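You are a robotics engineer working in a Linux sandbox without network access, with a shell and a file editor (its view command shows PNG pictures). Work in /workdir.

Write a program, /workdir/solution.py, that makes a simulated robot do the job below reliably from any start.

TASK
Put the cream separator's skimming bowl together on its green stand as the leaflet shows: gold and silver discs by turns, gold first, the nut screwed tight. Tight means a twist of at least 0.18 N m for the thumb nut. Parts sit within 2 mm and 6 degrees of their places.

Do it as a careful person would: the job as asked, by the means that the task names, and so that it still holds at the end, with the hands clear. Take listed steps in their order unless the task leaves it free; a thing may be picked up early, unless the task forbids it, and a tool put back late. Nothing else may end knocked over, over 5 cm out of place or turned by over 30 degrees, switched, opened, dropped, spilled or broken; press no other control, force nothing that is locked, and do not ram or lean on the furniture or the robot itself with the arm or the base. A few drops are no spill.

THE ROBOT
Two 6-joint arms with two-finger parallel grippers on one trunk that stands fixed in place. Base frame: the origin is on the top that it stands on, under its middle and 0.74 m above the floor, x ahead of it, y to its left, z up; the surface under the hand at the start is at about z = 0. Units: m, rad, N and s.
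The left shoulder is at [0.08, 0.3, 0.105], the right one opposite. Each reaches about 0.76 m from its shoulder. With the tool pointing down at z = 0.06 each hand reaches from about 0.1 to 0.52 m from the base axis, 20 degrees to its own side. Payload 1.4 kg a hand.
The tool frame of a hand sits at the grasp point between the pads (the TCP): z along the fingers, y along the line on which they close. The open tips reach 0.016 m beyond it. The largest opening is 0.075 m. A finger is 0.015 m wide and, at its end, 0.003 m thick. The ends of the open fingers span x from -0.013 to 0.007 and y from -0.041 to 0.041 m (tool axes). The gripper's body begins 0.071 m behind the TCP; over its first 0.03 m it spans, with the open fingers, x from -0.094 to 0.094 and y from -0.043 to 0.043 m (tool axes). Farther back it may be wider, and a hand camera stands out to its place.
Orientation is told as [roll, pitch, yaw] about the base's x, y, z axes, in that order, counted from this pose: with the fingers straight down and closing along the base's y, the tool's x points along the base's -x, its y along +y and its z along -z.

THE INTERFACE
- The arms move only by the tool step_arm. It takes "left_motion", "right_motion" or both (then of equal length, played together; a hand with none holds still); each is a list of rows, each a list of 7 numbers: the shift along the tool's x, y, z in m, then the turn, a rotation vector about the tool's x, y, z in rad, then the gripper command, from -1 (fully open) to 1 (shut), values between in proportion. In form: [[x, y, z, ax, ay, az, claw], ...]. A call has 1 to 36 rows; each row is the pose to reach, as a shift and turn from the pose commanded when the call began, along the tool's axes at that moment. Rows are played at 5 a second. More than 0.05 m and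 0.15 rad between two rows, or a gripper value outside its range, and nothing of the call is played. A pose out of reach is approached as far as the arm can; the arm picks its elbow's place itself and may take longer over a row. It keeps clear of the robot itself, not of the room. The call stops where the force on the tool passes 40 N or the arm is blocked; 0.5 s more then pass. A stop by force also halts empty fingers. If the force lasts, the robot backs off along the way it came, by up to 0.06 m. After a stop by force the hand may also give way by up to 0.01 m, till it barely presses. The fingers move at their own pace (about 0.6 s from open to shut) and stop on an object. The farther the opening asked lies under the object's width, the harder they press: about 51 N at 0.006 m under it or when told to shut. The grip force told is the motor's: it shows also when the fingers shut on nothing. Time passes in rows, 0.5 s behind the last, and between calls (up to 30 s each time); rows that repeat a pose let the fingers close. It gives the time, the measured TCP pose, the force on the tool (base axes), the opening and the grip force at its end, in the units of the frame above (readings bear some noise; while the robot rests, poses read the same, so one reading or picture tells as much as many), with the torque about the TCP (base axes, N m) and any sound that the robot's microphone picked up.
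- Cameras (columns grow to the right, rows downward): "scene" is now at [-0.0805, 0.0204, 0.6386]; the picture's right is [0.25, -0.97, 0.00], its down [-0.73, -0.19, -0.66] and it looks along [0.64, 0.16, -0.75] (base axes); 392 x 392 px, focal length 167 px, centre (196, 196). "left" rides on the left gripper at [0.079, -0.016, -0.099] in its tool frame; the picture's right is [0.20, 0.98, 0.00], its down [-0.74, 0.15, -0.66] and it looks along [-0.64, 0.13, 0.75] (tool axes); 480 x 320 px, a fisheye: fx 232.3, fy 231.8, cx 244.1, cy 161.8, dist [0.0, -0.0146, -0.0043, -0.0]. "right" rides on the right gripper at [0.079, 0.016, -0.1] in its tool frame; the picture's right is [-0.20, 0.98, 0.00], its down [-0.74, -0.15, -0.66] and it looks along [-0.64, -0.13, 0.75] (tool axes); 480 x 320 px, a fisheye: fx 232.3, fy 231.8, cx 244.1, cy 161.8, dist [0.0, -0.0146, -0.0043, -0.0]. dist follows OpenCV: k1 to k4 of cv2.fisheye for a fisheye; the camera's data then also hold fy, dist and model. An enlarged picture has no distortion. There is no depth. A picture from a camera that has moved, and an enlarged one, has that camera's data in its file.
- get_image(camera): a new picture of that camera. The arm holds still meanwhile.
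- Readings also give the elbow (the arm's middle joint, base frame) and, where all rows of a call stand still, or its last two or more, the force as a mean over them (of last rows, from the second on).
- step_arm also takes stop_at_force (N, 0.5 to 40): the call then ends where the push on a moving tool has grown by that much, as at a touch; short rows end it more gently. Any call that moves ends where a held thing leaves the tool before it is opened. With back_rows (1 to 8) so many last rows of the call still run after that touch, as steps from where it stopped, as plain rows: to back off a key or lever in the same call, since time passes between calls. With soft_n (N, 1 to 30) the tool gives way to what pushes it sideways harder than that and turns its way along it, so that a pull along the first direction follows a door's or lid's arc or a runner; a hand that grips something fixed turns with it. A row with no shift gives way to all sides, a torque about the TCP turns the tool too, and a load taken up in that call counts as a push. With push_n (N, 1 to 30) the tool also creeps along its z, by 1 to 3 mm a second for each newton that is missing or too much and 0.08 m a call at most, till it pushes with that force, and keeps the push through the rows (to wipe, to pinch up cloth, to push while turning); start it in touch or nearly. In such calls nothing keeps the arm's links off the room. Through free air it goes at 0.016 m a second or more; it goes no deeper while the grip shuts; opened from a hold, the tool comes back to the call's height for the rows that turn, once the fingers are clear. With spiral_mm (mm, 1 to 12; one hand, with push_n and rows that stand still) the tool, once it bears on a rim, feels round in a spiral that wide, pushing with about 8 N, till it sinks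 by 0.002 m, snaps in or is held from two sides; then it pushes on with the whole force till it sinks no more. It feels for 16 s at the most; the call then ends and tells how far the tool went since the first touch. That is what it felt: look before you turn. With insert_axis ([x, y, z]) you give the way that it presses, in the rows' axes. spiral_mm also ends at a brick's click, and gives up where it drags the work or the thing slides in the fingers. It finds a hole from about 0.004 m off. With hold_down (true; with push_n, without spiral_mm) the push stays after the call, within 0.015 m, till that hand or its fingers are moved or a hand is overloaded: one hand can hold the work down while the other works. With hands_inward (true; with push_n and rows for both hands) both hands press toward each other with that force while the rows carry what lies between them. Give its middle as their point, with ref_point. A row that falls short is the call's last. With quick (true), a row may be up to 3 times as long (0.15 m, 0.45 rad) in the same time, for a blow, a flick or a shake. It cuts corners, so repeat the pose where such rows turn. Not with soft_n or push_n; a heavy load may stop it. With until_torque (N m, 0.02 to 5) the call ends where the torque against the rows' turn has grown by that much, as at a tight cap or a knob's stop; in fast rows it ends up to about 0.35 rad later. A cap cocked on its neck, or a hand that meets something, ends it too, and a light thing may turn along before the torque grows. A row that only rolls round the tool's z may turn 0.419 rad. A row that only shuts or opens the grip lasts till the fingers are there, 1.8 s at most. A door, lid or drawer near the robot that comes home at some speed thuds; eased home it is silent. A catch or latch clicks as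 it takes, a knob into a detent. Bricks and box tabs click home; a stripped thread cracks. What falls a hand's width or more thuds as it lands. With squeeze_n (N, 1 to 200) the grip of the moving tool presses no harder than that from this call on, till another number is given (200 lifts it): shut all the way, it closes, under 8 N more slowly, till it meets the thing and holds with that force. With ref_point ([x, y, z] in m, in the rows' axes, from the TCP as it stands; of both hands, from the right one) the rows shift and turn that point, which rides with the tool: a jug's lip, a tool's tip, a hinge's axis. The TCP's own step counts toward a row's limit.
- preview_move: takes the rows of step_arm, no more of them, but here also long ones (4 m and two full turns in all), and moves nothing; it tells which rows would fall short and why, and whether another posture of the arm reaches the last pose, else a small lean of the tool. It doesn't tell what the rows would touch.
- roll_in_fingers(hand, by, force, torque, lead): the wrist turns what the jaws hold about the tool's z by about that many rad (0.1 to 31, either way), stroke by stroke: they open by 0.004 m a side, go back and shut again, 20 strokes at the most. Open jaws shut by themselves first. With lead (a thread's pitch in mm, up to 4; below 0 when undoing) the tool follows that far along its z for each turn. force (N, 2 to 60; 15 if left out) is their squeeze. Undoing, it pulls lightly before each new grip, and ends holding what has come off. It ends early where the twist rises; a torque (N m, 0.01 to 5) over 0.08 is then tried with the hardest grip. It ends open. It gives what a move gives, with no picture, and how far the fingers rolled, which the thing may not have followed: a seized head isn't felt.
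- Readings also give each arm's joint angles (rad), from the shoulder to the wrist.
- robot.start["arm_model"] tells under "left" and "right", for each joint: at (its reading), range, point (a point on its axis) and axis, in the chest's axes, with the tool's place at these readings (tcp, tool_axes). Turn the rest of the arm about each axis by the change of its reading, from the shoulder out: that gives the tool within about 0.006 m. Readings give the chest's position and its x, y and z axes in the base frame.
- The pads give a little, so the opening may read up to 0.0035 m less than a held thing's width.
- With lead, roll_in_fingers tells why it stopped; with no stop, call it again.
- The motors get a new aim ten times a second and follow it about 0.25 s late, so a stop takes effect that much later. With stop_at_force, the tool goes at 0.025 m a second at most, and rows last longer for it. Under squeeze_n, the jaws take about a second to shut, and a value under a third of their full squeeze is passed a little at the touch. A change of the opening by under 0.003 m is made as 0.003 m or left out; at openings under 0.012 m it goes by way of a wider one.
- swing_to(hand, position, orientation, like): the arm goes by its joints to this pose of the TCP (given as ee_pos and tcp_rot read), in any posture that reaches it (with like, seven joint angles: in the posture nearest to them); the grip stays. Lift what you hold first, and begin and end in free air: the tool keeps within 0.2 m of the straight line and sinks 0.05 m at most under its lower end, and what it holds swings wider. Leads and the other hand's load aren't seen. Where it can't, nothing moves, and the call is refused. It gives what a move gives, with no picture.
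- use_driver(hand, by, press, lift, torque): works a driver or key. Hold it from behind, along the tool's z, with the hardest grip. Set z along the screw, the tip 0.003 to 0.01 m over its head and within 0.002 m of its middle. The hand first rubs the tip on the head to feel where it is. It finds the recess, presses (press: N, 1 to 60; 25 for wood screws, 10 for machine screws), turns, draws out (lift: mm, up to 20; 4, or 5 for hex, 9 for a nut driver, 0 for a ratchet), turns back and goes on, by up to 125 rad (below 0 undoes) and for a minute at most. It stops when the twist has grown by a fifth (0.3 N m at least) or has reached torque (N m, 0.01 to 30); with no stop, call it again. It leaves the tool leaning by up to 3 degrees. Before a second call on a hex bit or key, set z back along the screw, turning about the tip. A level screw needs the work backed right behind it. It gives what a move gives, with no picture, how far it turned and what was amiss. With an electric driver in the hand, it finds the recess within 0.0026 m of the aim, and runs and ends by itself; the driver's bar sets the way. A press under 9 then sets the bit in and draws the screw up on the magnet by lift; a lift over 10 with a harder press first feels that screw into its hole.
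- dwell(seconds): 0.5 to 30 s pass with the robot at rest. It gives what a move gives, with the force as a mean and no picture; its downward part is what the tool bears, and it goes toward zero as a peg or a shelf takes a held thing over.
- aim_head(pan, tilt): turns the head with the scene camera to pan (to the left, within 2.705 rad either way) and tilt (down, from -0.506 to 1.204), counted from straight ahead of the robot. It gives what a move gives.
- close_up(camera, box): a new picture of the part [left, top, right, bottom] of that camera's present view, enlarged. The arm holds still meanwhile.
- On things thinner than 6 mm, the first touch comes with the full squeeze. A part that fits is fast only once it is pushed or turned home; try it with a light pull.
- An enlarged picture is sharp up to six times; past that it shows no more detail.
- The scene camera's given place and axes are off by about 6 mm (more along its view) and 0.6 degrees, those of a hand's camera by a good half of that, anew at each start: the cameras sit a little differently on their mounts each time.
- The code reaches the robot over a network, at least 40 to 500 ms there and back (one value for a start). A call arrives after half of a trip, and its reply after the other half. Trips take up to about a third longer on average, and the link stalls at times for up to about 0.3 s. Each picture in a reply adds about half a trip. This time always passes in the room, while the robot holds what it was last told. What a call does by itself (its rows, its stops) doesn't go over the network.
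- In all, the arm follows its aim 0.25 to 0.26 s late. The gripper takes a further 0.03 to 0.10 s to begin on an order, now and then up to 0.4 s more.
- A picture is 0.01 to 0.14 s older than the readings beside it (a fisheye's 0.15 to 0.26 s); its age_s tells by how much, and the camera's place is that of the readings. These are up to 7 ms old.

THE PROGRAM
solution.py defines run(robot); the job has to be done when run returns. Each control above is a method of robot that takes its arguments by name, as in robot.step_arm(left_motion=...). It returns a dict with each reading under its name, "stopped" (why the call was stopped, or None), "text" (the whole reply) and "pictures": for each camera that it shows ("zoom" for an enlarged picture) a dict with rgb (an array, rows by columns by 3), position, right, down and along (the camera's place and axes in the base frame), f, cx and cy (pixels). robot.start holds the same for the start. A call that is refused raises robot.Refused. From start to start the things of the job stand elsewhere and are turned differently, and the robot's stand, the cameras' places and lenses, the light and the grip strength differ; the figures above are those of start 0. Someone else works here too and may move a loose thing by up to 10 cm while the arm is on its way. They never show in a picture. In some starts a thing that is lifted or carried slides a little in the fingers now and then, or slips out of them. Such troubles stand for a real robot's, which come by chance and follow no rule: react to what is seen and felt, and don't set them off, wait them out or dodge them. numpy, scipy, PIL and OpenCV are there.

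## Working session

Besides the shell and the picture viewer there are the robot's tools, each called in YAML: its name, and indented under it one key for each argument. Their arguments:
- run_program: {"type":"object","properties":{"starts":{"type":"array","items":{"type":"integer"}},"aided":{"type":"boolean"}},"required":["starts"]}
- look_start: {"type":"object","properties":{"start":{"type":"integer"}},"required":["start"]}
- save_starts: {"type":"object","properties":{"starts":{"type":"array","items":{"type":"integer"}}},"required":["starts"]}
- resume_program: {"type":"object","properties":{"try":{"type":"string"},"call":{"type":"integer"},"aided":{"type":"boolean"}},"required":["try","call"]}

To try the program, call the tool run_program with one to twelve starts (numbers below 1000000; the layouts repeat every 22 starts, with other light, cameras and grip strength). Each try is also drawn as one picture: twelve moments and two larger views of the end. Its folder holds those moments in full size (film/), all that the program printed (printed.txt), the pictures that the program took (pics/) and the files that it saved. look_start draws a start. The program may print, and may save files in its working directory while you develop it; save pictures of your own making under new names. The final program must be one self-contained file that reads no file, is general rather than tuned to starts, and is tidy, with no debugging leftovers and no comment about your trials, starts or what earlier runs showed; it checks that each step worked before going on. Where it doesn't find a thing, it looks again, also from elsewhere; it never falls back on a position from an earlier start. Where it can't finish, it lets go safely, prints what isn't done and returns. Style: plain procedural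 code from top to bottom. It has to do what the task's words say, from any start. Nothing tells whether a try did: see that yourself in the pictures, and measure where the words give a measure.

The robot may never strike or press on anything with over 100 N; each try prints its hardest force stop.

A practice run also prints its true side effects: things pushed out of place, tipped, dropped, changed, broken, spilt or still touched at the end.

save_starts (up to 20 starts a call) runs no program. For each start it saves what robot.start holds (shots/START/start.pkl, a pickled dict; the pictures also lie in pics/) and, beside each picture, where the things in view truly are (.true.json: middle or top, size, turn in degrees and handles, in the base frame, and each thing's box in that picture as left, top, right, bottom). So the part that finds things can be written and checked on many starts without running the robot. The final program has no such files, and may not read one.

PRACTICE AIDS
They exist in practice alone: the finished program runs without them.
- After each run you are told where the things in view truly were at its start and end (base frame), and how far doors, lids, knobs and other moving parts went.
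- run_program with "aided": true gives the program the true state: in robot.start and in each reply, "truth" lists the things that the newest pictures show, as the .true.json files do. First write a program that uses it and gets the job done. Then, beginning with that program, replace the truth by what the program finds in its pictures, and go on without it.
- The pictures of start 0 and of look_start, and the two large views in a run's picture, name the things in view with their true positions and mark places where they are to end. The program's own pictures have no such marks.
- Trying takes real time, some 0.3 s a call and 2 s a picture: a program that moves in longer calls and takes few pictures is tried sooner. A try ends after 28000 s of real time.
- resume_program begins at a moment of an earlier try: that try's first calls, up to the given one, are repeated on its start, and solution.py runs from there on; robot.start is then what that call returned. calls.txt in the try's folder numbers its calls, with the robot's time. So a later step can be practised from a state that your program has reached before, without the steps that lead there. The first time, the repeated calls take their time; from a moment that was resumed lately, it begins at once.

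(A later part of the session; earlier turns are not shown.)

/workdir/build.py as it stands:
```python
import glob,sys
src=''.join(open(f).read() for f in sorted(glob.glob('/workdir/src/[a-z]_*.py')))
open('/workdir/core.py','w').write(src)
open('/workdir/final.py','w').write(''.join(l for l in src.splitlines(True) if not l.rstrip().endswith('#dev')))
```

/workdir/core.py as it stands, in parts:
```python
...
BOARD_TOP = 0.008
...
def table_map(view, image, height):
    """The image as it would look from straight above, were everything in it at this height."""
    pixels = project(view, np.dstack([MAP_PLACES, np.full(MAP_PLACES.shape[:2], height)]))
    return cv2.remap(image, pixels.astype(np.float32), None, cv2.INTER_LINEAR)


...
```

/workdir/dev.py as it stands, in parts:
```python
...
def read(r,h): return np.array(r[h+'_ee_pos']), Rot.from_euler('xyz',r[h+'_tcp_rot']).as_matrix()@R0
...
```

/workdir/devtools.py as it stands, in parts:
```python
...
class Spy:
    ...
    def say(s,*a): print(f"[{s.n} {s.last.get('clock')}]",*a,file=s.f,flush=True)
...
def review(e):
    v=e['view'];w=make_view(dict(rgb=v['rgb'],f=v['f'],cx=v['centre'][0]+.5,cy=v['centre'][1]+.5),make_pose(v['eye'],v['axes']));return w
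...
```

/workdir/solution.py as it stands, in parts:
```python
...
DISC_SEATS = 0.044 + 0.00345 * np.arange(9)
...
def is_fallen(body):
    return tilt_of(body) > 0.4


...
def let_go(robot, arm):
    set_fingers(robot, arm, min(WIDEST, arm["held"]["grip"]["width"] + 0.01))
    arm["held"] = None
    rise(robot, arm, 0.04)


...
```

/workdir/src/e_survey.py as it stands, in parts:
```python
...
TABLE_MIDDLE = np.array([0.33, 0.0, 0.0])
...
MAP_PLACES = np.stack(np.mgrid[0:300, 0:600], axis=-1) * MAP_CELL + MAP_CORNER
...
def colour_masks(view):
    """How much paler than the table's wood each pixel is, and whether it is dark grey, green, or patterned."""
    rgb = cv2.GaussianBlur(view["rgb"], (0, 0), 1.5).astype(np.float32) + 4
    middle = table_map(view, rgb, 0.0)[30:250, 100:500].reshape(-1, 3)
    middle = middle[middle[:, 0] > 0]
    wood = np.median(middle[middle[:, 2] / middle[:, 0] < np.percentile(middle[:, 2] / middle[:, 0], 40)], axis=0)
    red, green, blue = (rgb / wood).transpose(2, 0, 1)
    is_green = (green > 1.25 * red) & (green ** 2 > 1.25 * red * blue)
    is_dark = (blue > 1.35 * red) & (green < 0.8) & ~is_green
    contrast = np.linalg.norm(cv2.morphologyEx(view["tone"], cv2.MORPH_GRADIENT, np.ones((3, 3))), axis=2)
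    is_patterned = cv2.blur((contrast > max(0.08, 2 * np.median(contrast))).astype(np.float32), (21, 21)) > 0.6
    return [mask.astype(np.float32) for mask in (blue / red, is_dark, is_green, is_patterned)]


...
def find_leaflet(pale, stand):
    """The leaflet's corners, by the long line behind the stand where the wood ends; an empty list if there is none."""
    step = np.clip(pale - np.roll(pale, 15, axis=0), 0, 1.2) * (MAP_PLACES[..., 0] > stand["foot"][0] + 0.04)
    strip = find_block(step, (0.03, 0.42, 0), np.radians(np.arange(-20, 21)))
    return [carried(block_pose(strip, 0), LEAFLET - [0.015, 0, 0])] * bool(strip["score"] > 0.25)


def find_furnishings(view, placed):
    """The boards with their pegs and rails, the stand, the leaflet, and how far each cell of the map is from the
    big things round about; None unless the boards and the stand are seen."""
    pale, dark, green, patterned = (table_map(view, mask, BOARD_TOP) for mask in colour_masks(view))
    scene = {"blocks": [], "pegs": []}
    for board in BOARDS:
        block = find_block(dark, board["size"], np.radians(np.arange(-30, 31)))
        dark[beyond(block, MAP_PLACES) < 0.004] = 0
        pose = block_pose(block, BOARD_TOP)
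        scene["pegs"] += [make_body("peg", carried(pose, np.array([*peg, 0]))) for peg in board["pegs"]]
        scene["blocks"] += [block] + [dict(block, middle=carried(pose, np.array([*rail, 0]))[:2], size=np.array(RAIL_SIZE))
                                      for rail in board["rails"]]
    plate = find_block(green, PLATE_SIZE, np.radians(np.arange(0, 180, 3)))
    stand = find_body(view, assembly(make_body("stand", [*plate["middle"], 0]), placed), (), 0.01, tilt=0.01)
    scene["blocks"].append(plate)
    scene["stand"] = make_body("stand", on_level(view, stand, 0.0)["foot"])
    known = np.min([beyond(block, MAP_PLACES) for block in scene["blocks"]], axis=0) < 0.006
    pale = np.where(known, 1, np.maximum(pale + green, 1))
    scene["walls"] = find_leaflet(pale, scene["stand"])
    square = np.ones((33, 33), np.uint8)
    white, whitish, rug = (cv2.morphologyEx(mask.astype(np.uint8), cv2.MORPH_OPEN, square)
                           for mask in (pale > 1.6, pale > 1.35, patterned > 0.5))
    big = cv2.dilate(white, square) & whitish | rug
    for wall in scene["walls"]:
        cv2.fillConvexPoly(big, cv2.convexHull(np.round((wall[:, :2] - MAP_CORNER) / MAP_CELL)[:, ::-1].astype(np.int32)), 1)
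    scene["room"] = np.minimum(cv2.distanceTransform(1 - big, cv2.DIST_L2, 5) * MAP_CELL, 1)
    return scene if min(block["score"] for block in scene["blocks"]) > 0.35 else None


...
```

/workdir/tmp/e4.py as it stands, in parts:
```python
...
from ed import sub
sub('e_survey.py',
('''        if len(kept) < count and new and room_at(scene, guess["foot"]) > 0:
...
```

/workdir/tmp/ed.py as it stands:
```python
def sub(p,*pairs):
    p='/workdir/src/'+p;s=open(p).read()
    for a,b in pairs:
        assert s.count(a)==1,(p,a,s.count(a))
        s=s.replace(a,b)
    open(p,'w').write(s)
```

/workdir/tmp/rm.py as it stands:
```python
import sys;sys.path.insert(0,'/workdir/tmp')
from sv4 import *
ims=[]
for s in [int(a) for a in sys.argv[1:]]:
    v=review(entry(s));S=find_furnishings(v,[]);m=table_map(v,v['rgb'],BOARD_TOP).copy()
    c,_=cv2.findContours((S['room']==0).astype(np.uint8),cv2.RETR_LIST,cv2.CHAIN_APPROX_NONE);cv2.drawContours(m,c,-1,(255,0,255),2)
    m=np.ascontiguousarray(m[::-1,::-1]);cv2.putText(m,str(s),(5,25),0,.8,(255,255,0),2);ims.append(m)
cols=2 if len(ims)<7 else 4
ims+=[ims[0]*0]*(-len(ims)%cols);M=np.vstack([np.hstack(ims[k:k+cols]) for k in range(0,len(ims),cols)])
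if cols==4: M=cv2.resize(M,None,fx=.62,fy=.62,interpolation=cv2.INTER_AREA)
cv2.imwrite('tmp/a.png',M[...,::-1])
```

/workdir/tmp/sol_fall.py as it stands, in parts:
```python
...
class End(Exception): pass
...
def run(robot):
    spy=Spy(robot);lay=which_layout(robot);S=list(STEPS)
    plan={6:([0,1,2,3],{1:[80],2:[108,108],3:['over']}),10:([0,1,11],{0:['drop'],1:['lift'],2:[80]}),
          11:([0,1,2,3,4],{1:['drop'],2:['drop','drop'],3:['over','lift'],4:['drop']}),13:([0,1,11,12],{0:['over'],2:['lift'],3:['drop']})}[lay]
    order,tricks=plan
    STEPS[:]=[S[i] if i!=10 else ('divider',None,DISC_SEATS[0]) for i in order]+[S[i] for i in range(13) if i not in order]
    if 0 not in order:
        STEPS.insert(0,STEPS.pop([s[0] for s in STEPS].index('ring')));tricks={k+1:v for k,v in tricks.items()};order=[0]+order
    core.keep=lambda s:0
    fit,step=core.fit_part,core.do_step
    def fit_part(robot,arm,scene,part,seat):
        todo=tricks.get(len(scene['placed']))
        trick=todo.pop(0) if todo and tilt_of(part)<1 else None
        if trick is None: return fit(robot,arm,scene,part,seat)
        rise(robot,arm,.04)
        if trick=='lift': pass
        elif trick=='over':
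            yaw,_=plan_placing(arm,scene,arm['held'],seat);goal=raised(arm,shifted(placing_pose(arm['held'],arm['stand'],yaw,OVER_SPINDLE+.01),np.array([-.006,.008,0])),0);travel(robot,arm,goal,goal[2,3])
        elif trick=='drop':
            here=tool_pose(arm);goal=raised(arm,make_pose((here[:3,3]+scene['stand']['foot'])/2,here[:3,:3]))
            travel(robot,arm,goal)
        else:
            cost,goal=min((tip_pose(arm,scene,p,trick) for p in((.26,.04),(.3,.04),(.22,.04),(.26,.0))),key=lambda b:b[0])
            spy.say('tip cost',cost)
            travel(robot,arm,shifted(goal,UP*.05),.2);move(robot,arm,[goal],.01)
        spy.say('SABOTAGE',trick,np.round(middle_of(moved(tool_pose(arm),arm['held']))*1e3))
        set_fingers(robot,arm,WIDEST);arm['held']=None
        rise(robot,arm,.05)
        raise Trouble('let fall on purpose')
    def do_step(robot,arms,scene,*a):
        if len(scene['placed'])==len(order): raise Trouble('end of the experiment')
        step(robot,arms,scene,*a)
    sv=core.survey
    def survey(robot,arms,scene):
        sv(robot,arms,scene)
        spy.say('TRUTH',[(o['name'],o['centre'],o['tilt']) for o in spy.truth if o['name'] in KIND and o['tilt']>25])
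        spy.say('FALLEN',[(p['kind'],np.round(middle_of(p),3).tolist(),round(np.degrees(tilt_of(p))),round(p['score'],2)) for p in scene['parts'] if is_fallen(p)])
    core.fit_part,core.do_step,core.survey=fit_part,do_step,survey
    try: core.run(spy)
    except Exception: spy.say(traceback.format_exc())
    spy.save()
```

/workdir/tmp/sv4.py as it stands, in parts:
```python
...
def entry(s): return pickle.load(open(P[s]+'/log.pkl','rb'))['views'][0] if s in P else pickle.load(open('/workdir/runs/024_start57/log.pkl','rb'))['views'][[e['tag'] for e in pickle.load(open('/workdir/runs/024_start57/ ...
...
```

View /workdir/tmp/a.png

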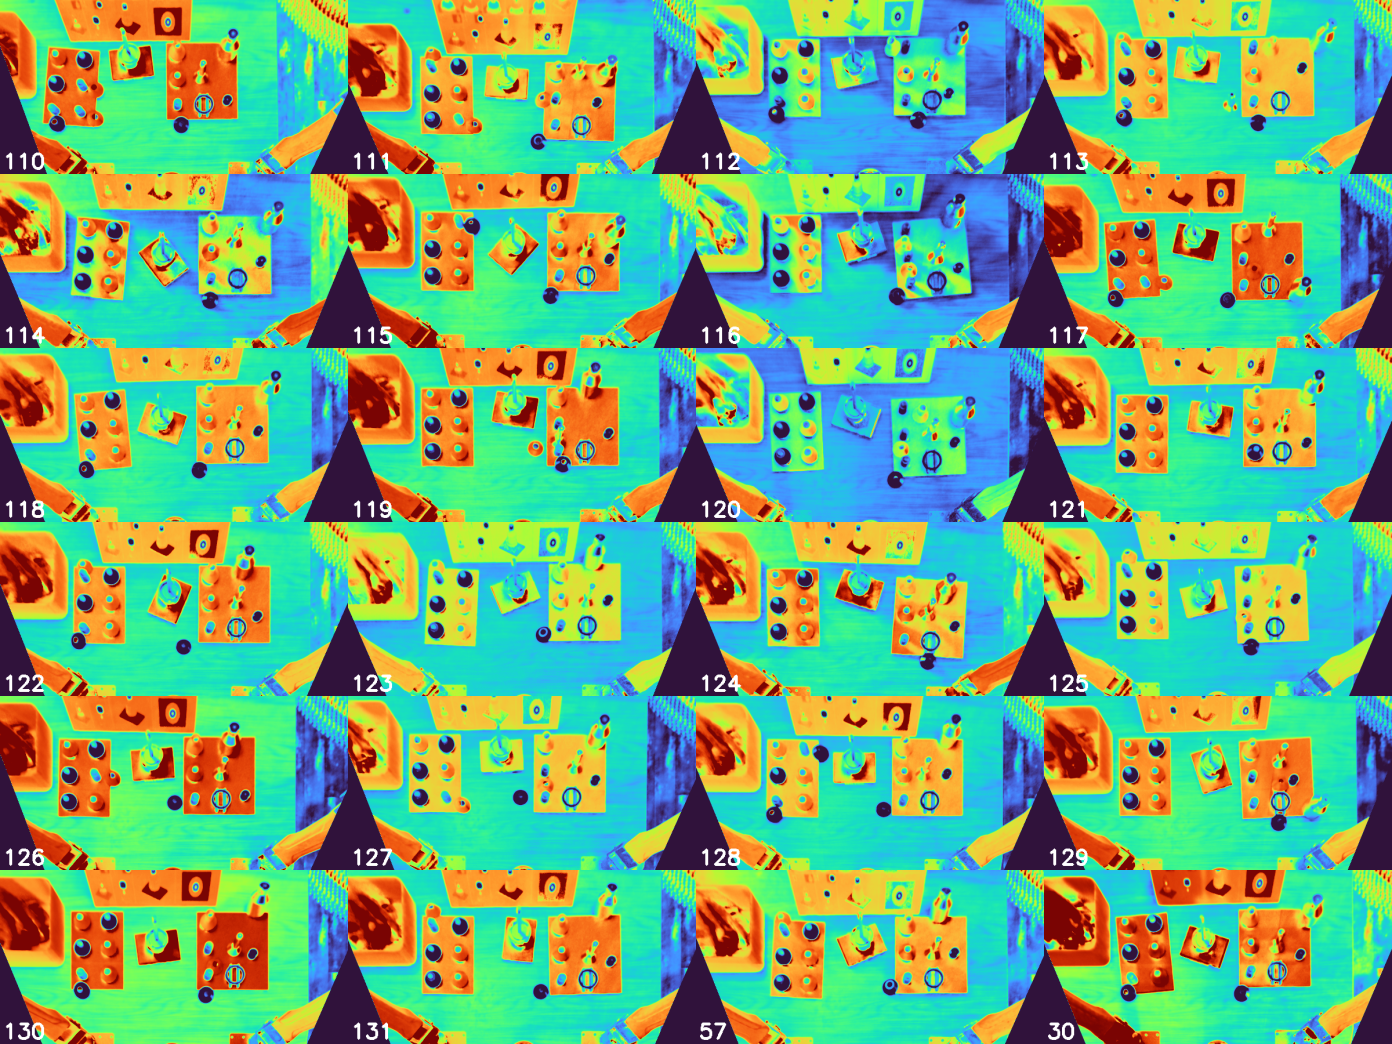

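```bash
cd /workdir; python - <<'E'
import sys;sys.path.insert(0,'tmp')
from ed import sub
sub('e_survey.py',
('''    return [mask.astype(np.float32) for mask in (blue / red, is_dark, is_green, is_patterned)]''',
'''    pale = rgb[..., 2] / rgb[..., 0] - wood[2] / wood[0]
    return [mask.astype(np.float32) for mask in (pale, is_dark, is_green, is_patterned)]'''),
('np.clip(pale - np.roll(pale, 15, axis=0), 0, 1.2)','np.clip((pale - np.roll(pale, 15, axis=0)) / 0.5, 0, 1)'),
('np.where(known, 1, np.maximum(pale + green, 1))','np.where(known, 0, np.maximum(pale + green / 2, 0))'),
('(pale > 1.6, pale > 1.35, patterned > 0.5)','(pale > 0.3, pale > 0.22, patterned > 0.5)'))
E
python build.py; python tmp/rm.py 110 111 112 113 114 115 116 117 118 119 120 121 122 123 124 125 126 127 128 129 130 131 57 30
cat > tmp/x.py <<'E'
import sys;sys.path.insert(0,'/workdir/tmp')
from sv4 import *
fb=core.find_block
def spy(m,size,y):
    r=fb(m,size,y);out.append(r['score']);return r
core.find_block=spy
for s in list(P)+[57]:
    out=[];S=find_furnishings(review(entry(s)),[]);w=S['walls'][0];st=S['stand']['foot']
    print(s,np.round(out,2),np.round((w[:2].mean(0)-st)[:2]*1e3),round(np.degrees(np.arctan2(*(w[1]-w[0])[:2]))),end=' | ')
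E
python tmp/x.py
```

```text
110 [0.66 0.63 0.62 0.5 ] [77.  6.] -1 | 111 [0.64 0.71 0.64 0.48] [98. -0.] 0 | 112 [0.6  0.64 0.61 0.5 ] [116.  -9.] -1 | 113 [0.75 0.64 0.67 0.43] [ 99. -23.] 0 | 114 [0.71 0.63 0.71 0.59] [175.   5.] 0 | 115 [0.77 0.73 0.71 0.52] [141.   2.] -2 | 116 [0.67 0.56 0.57 0.5 ] [102. 136.] -1 | 117 [0.67 0.68 0.67 0.49] [102.  48.] 0 | 118 [0.77 0.74 0.68 0.5 ] [148. -50.] -2 | 119 [0.75 0.79 0.69 0.48] [84. 19.] 0 | 120 [0.69 0.78 0.67 0.47] [114. -44.] -1 | 121 [0.73 0.81 0.69 0.5 ] [119.  -1.] -1 | 122 [0.75 0.67 0.7  0.48] [125.  24.] 0 | 123 [0.68 0.69 0.63 0.39] [104.   9.] -1 | 124 [0.72 0.68 0.69 0.49] [93.  3.] 2 | 125 [0.71 0.76 0.62 0.44] [137.  -1.] 0 | 126 [0.77 0.72 0.66 0.51] [112.  66.] 1 | 127 [0.77 0.75 0.66 0.46] [90. 16.] 0 | 128 [0.74 0.68 0.65 0.51] [110.  -5.] 0 | 129 [0.72 0.77 0.76 0.46] [132.  20.] -2 | 130 [0.79 0.77 0.68 0.43] [140.   7.] -1 | 131 [0.81 0.8  0.75 0.48] [112.  27.] -1 | 57 [0.65 0.72 0.63 0.47] [104.   9.] -1 | 
```

View /workdir/tmp/a.png

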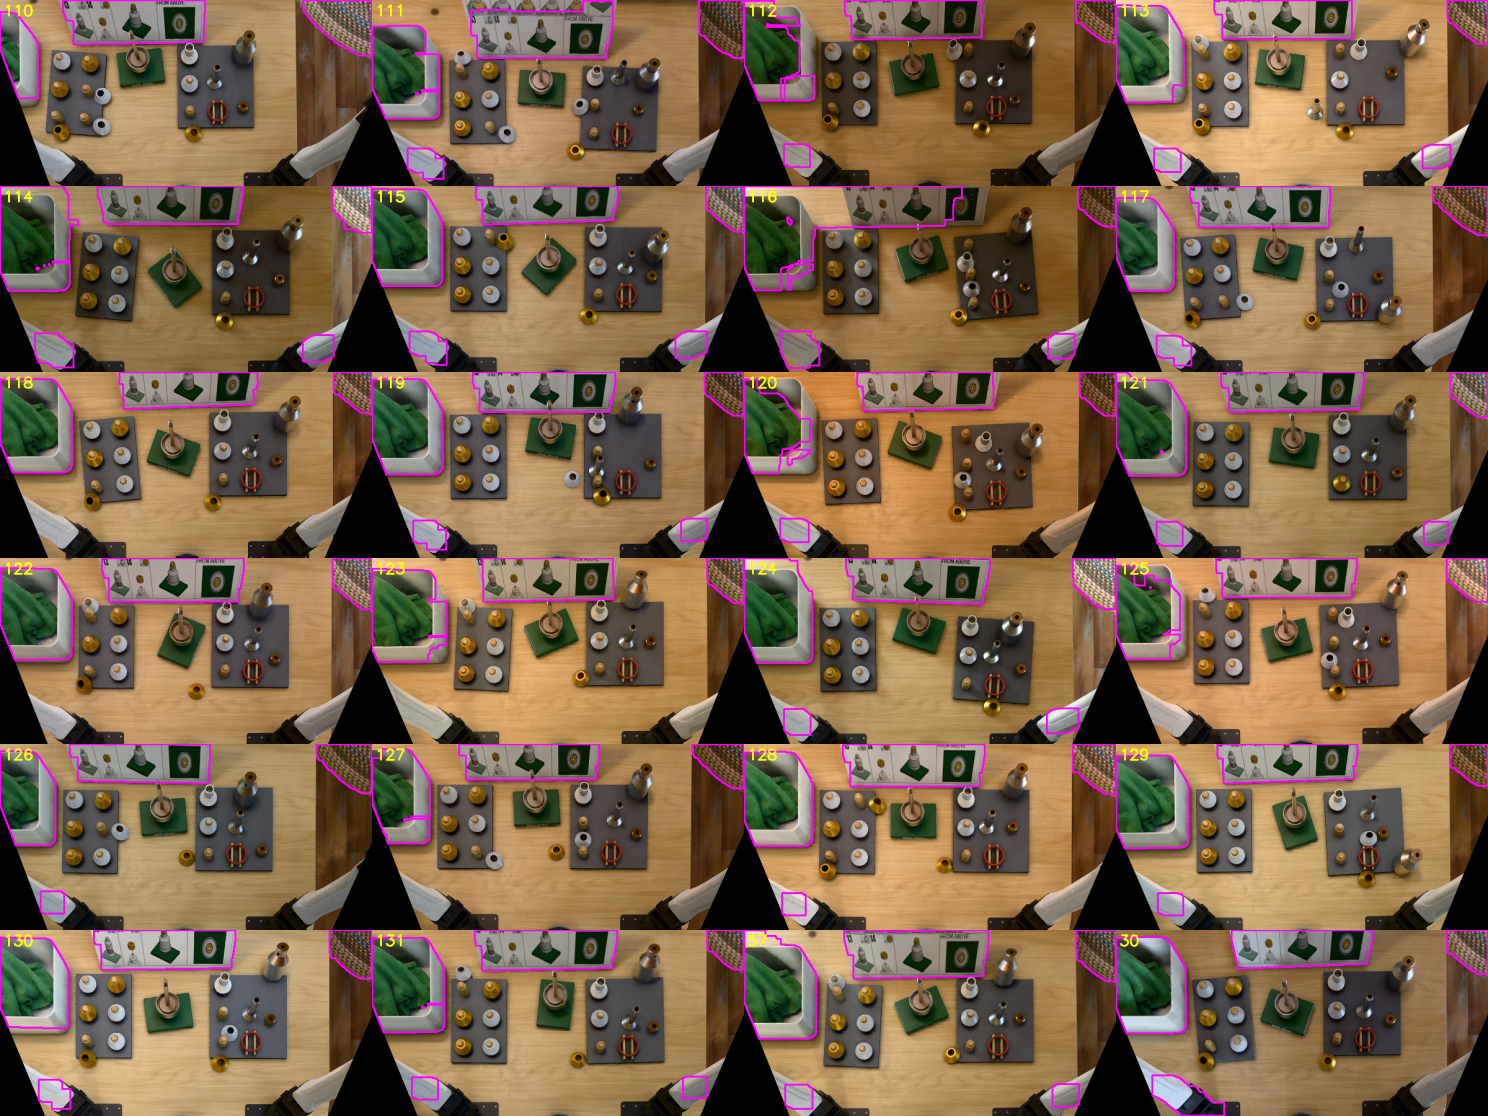

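```bash
cd /workdir; cat > tmp/x.py <<'E'
import sys;sys.path.insert(0,'/workdir/tmp')
from sv4 import *
for s in (116,114,113,125,30,57):
    v=review(entry(s));m=table_map(v,cv2.GaussianBlur(v['rgb'],(0,0),2),BOARD_TOP)
    at=lambda x,y:m[int((x-.05)/.002),int((y+.6)/.002)].tolist()
    print(s,'patch',[at(.56,y) for y in(.29,.33)],at(.6,.33),'leaflet',[at(.55,y) for y in(.2,.1,-.05)],'wood',at(.2,0),'pan',at(.3,.42))
E
python tmp/x.py
```

```text
116 patch [[208, 168, 116], [207, 167, 114]] [206, 167, 115] leaflet [[45, 54, 29], [119, 102, 84], [27, 27, 11]] wood [159, 121, 72] pan [85, 57, 15]
114 patch [[163, 136, 92], [166, 139, 94]] [163, 136, 93] leaflet [[108, 105, 93], [122, 117, 110], [7, 19, 2]] wood [142, 114, 68] pan [87, 66, 25]
113 patch [[246, 194, 135], [247, 195, 137]] [244, 192, 132] leaflet [[140, 136, 121], [169, 155, 140], [15, 33, 5]] wood [225, 177, 119] pan [151, 117, 71]
125 patch [[215, 153, 94], [232, 167, 107]] [225, 161, 100] leaflet [[91, 90, 72], [175, 151, 135], [10, 30, 3]] wood [214, 157, 100] pan [146, 101, 55]
30 patch [[158, 122, 80], [158, 121, 77]] [153, 115, 69] leaflet [[153, 160, 167], [119, 124, 128], [118, 115, 115]] wood [145, 113, 73] pan [132, 115, 84]
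57 patch [[220, 182, 128], [219, 182, 130]] [217, 181, 128] leaflet [[163, 159, 147], [159, 151, 139], [87, 88, 72]] wood [188, 153, 102] pan [134, 127, 108]
```

```bash
cd /workdir; python - <<'E'
import sys;sys.path.insert(0,'tmp')
from ed import sub
sub('e_survey.py',
('''    pale = rgb[..., 2] / rgb[..., 0] - wood[2] / wood[0]
    return [mask.astype(np.float32) for mask in (pale, is_dark, is_green, is_patterned)]''',
'''    return [mask.astype(np.float32) for mask in (rgb[..., 2] / rgb[..., 0], is_dark, is_green, is_patterned)]'''),
('"""How much paler than the table\'s wood each pixel is, and whether it is dark grey, green, or patterned."""','"""How pale each pixel is, and whether it is dark grey, green, or patterned beside the table\'s wood."""'),
('np.clip((pale - np.roll(pale, 15, axis=0)) / 0.5, 0, 1)','np.clip((pale - np.roll(pale, 15, axis=0)) / 0.4, 0, 1)'),
('''    pale = np.where(known, 0, np.maximum(pale + green / 2, 0))
''','''    bare = ~known & (np.abs(MAP_PLACES - TABLE_MIDDLE[:2]) < [0.15, 0.3]).all(axis=-1)
    pale = np.where(known, 0, np.maximum(pale - np.percentile(pale[bare], 80) + green / 2, 0))
'''),
('(pale > 0.3, pale > 0.22, patterned > 0.5)','(pale > 0.21, pale > 0.14, patterned > 0.5)'))
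E
python build.py; python tmp/rm.py 110 111 112 113 114 115 116 117 118 119 120 121 122 123 124 125 126 127 128 129 130 131 57 30
cat > tmp/x.py <<'E'
import sys;sys.path.insert(0,'/workdir/tmp')
from sv4 import *
fb=core.find_block
def spy(m,size,y):
    r=fb(m,size,y);out.append(r['score']);return r
core.find_block=spy
for s in list(P)+[57]:
    out=[];S=find_furnishings(review(entry(s)),[]);w=S['walls'][0];st=S['stand']['foot']
    print(s,np.round(out[-1],2),np.round((w[:2].mean(0)-st)[:2]*1e3),round(np.degrees(np.arctan2(*(w[1]-w[0])[:2]))),end=' | ')
E
python tmp/x.py
```

```text
110 0.55 [77.  6.] -1 | 111 0.43 [98. -0.] 0 | 112 0.43 [116.  -9.] -1 | 113 0.41 [ 99. -21.] 0 | 114 0.53 [175.   9.] 0 | 115 0.49 [143.   4.] -2 | Traceback (most recent call last):
  File "/workdir/tmp/x.py", line 8, in <module>
    out=[];S=find_furnishings(review(entry(s)),[]);w=S['walls'][0];st=S['stand']['foot']
                                                     ~~~~~~~~~~^^^
IndexError: list index out of range
```

View /workdir/tmp/a.png

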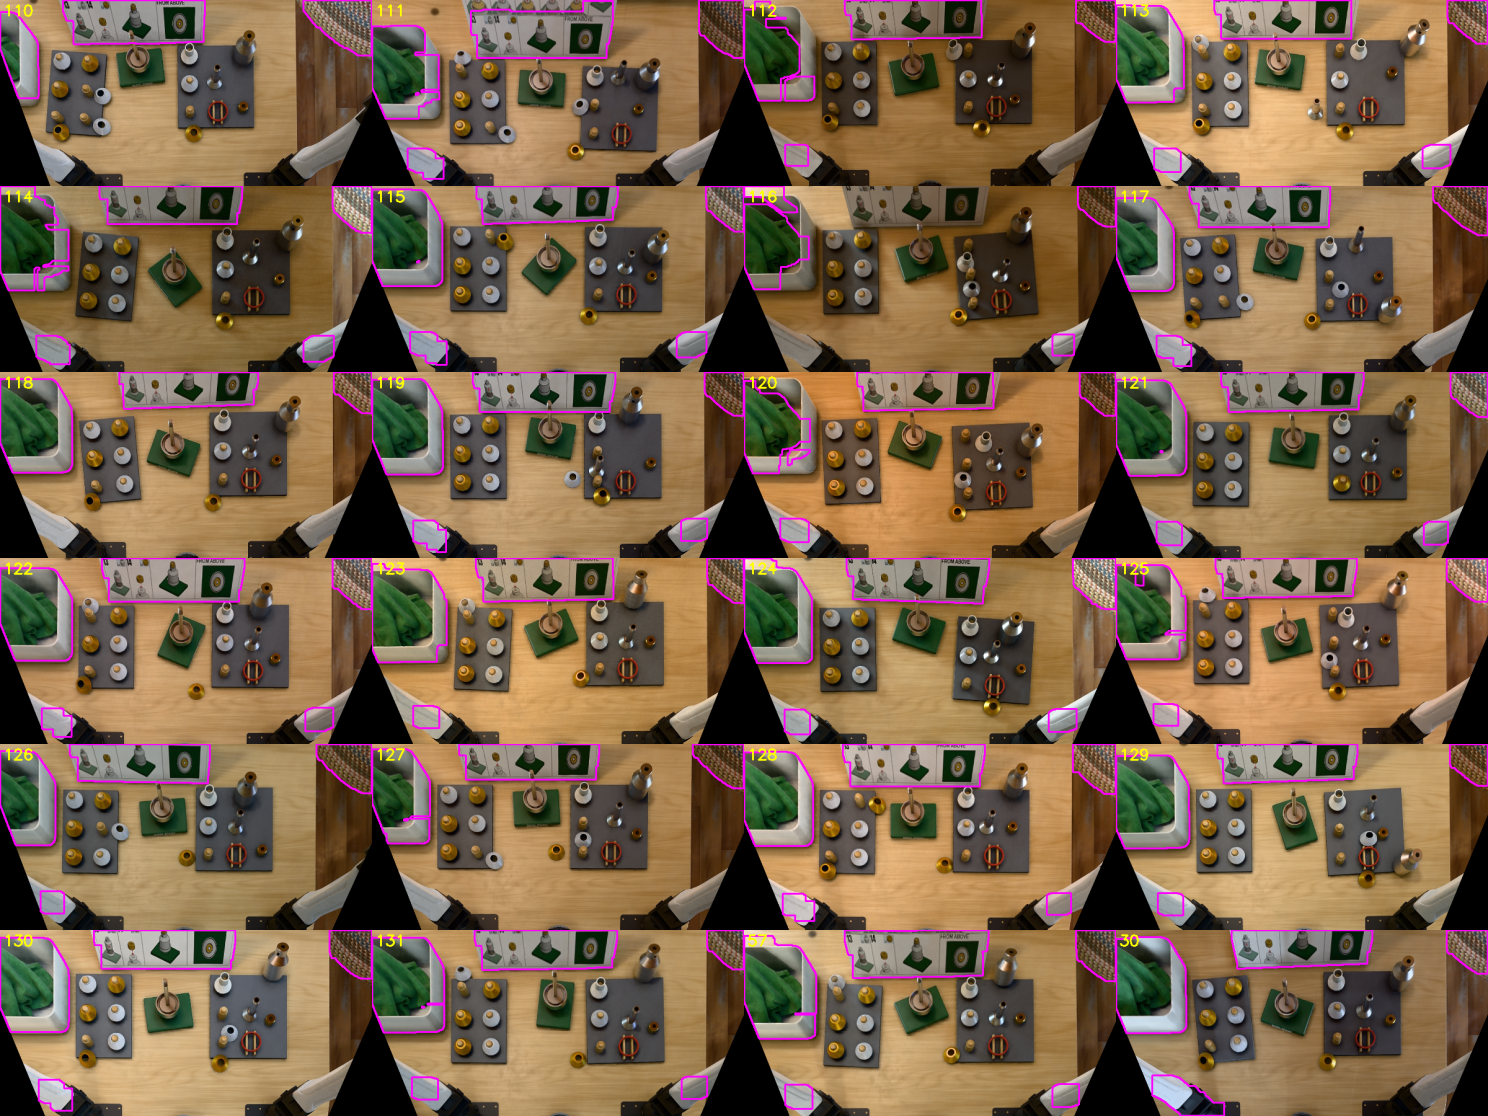

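```bash
cd /workdir; python - <<'E'
import sys;sys.path.insert(0,'tmp')
from ed import sub
sub('e_survey.py',('axis=0)) / 0.4, 0, 1)','axis=0)) / 0.25, 0, 1)'),('(pale > 0.21, pale > 0.14,','(pale > 0.21, pale > 0.1,'))
E
python build.py; python tmp/x.py; python tmp/rm.py 116 120 114 57
```

```text
110 0.61 [77.  6.] -1 | 111 0.6 [98. -0.] 0 | 112 0.56 [116.  -9.] -1 | 113 0.59 [100. -24.] -1 | 114 0.62 [177.   7.] 0 | 115 0.6 [141.   3.] -1 | 116 0.32 [104. 144.] -1 | 117 0.64 [102.  48.] 0 | 118 0.64 [148. -50.] -2 | 119 0.61 [84. 19.] 0 | 120 0.62 [114. -44.] -1 | 121 0.62 [119.   1.] -1 | 122 0.66 [125.  24.] 0 | 123 0.56 [104.   9.] -1 | 124 0.6 [95.  3.] 2 | 125 0.64 [138.  -4.] -1 | 126 0.64 [112.  66.] 1 | 127 0.61 [90. 16.] 0 | 128 0.65 [110.  -5.] 0 | 129 0.63 [132.  20.] -2 | 130 0.63 [139.   8.] 0 | 131 0.62 [112.  28.] 0 | 57 0.62 [105.  11.] -1 | 
```

View /workdir/tmp/a.png

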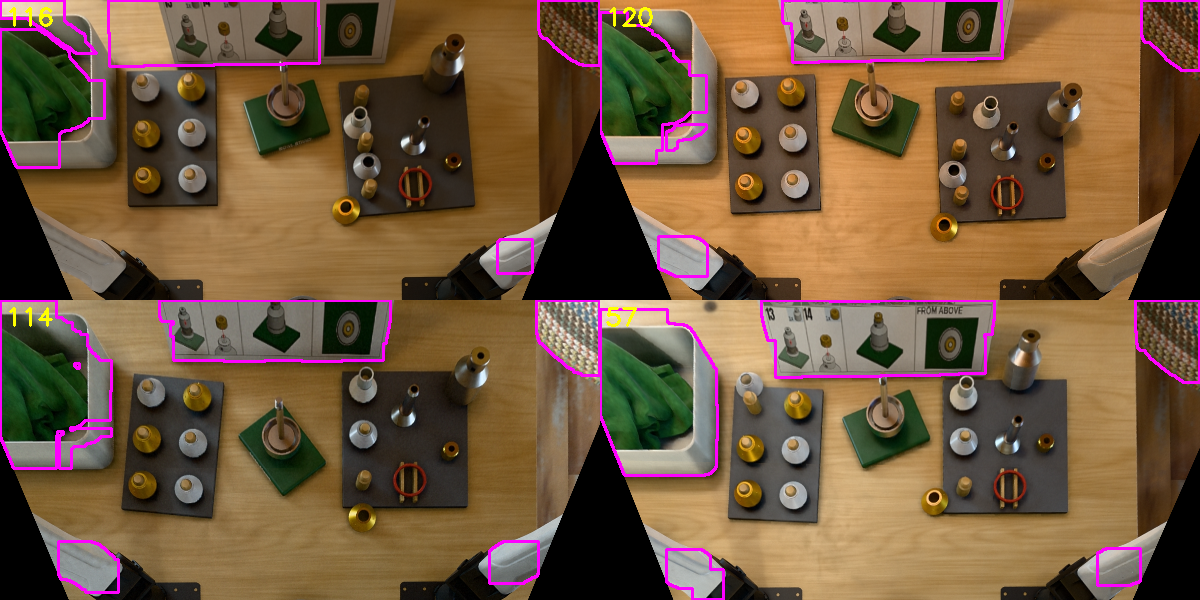

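```bash
cd /workdir; python - <<'E'
import sys;sys.path.insert(0,'tmp')
from ed import sub
sub('e_survey.py',('np.maximum(pale - np.percentile(pale[bare], 80) + green / 2, 0))','pale - np.percentile(pale[bare], 80) + green / 2)'),
('(pale > 0.21, pale > 0.1,','(pale > 0.21, pale > 0.06,'))
E
python build.py; python tmp/x.py; python tmp/rm.py 116 120 114 57 112 124
```

```text
110 0.6 [77.  6.] -1 | 111 0.61 [98. -0.] 0 | 112 0.56 [116.  -9.] -1 | 113 0.61 [ 99. -23.] 0 | 114 0.61 [175.   7.] 0 | 115 0.59 [141.   2.] -2 | 116 0.54 [104.  12.] -1 | 117 0.64 [102.  48.] 0 | 118 0.65 [148. -50.] -2 | 119 0.6 [84. 19.] 0 | 120 0.64 [114. -46.] -1 | 121 0.62 [119.   3.] -1 | 122 0.65 [125.  24.] 0 | 123 0.6 [104.   9.] -1 | 124 0.6 [93.  3.] 2 | 125 0.63 [138.  -4.] -1 | 126 0.61 [112.  66.] 1 | 127 0.6 [90. 16.] 0 | 128 0.63 [110.  -5.] 0 | 129 0.61 [132.  20.] -2 | 130 0.62 [139.   8.] 0 | 131 0.62 [112.  27.] -1 | 57 0.62 [103.  11.] -1 | 
```

View /workdir/tmp/a.png

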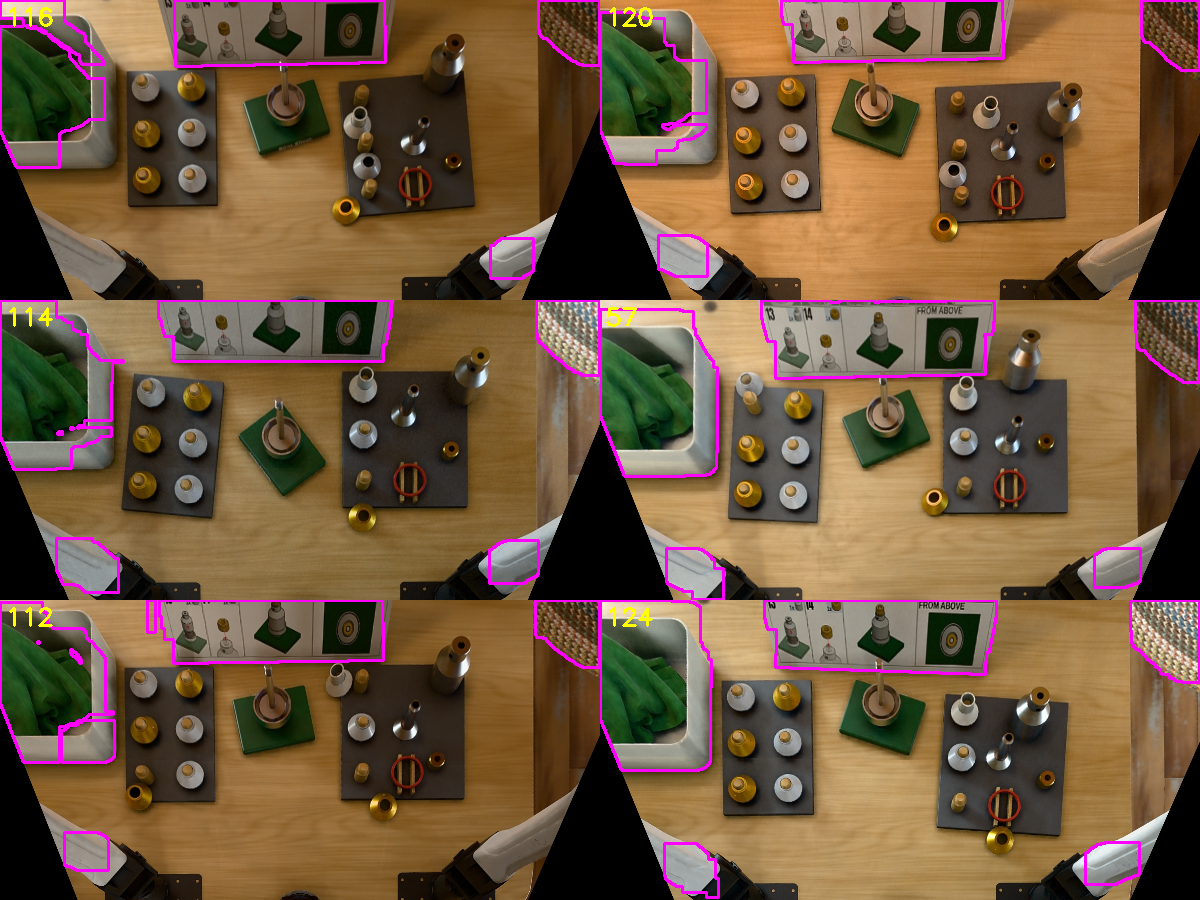

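```bash
cd /workdir; python - <<'E'
import sys;sys.path.insert(0,'tmp')
from ed import sub
sub('e_survey.py',('(pale > 0.21, pale > 0.06,','(pale > 0.21, pale > 0.13,'),('cv2.dilate(white, square) & whitish','cv2.dilate(white, square, iterations=2) & whitish'))
E
python build.py; python tmp/rm.py 116 120 114 57 112 124; OMP_NUM_THREADS=1 OPENBLAS_NUM_THREADS=1 timeout 560 python tmp/sv4.py 111 112 113 114 116 120 122 123 124 125 130 131 57 | cut -c1-60
```

```text
== 111 (1) t29 n13 stand [-6.  9.] wall 1 hoo69 sil68 sil66 
== 112 (2) t28 n13 stand [7. 0.] wall 1 dis73 gol72 gol72 go
== 113 (3) t32 n13 stand [5. 5.] wall 1 gol73 gol72 dis70 si
== 114 (4) t29 n13 stand [-6. -1.] wall 1 sil73 dis71 sil71 
== 116 (6) t28 n13 stand [-0. -1.] wall 1 sil71 sil70 rin68 
== 120 (10) t32 n13 stand [ 1. -4.] wall 1 hoo74 gol73 gol72
== 122 (12) t29 n13 stand [-9. -1.] wall 1 gol70 gol68 sil67
== 123 (13) t31 n13 stand [-5. -8.] wall 1 gol74 sil73 sil68
== 124 (14) t36 n13 stand [-11.   6.] wall 1 hoo74 sil74 gol
== 125 (15) t30 n13 stand [5. 4.] wall 1 gol67 dis66 sil64 s
== 130 (20) t30 n13 stand [-5.  6.] wall 1 gol72 gol71 dis69
== 131 (21) t29 n13 stand [ 3. -6.] wall 1 gol71 gol70 sil67
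== 57 (13) t27 n13 stand [-21.  -3.] wall 1 gol71 sil70 dis6
```

View /workdir/tmp/a.png

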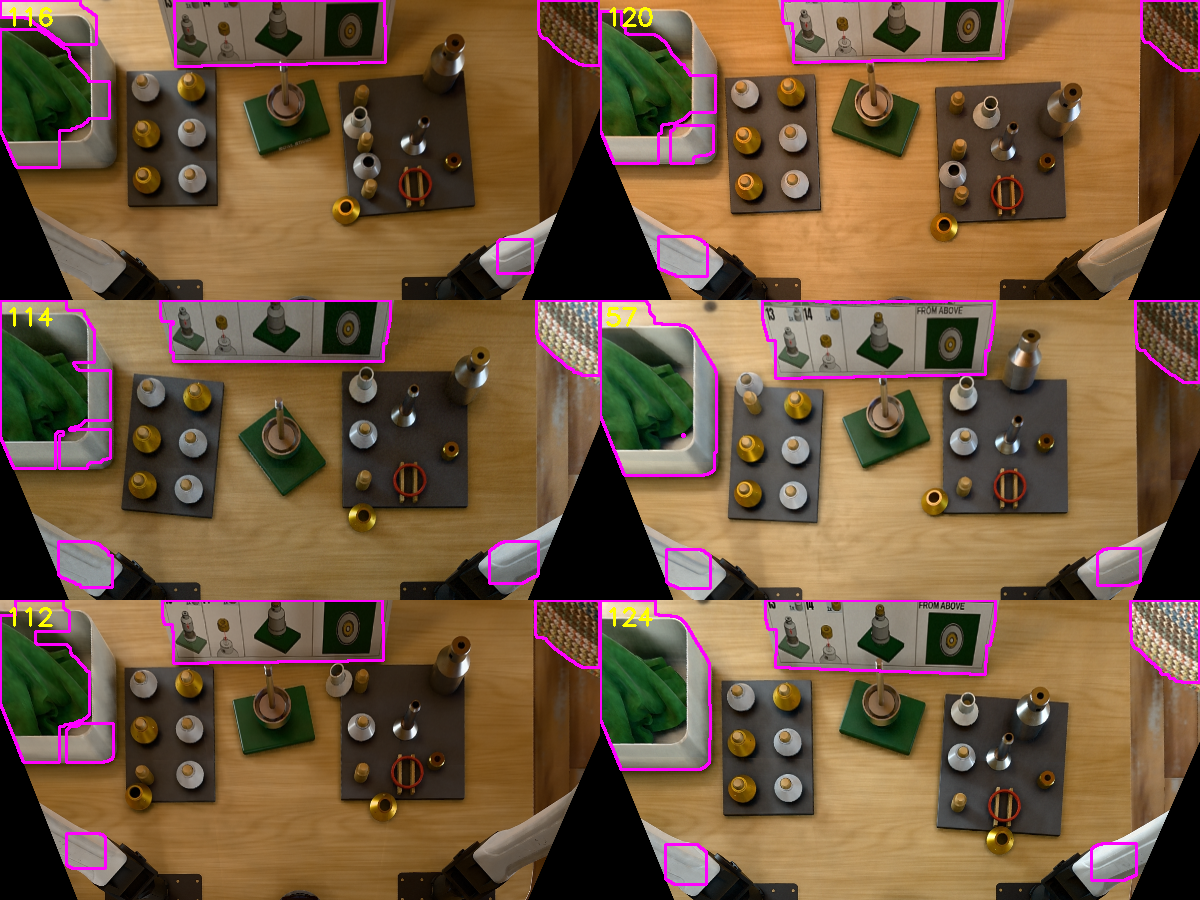

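```bash
cd /workdir; python - <<'E'
s=open('tmp/sol_fall.py').read()
a=s.index("    plan={");b=s.index("    order,tricks=plan")
s=s[:a]+'''    plan={14:([0,1,2,3],{2:['over'],3:[108]}),16:([0,1,2,3],{1:['over'],2:[108],3:['over2']}),
          17:([0,1,11,12],{2:['lift','over'],3:['drop','over']}),19:([0,1,2,10,11,12],{2:['over2'],3:['over'],5:['lift']})}[lay]
'''+s[b:]
s=s.replace("('divider',None,DISC_SEATS[0])","('divider',None,DISC_SEATS[1])")
s=s.replace("elif trick=='over':","elif trick in('over','over2'):").replace("np.array([-.006,.008,0])","np.array([-.006,.008,0] if trick=='over' else [.008,-.005,0])")
s=s.replace("    core.fit_part,core.do_step,core.survey=fit_part,do_step,survey\n",'''    ch=core.choose
    core.choose=lambda arms,scene,parts,seat:ch(arms,scene,[p for p in parts if is_fallen(p) and p['score']>.68] or parts,seat)
    def run_down(robot,arm,scene,height,seat):
        spy.say('NUT ON THREAD',height);let_go(robot,arm);raise End()
    core.run_down=run_down
    core.fit_part,core.do_step,core.survey=fit_part,do_step,survey
''')
open('tmp/sol_fall.py','w').write(s)
E
python -m py_compile tmp/sol_fall.py && cp tmp/sol_fall.py solution.py
```

```text
(no output)
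```

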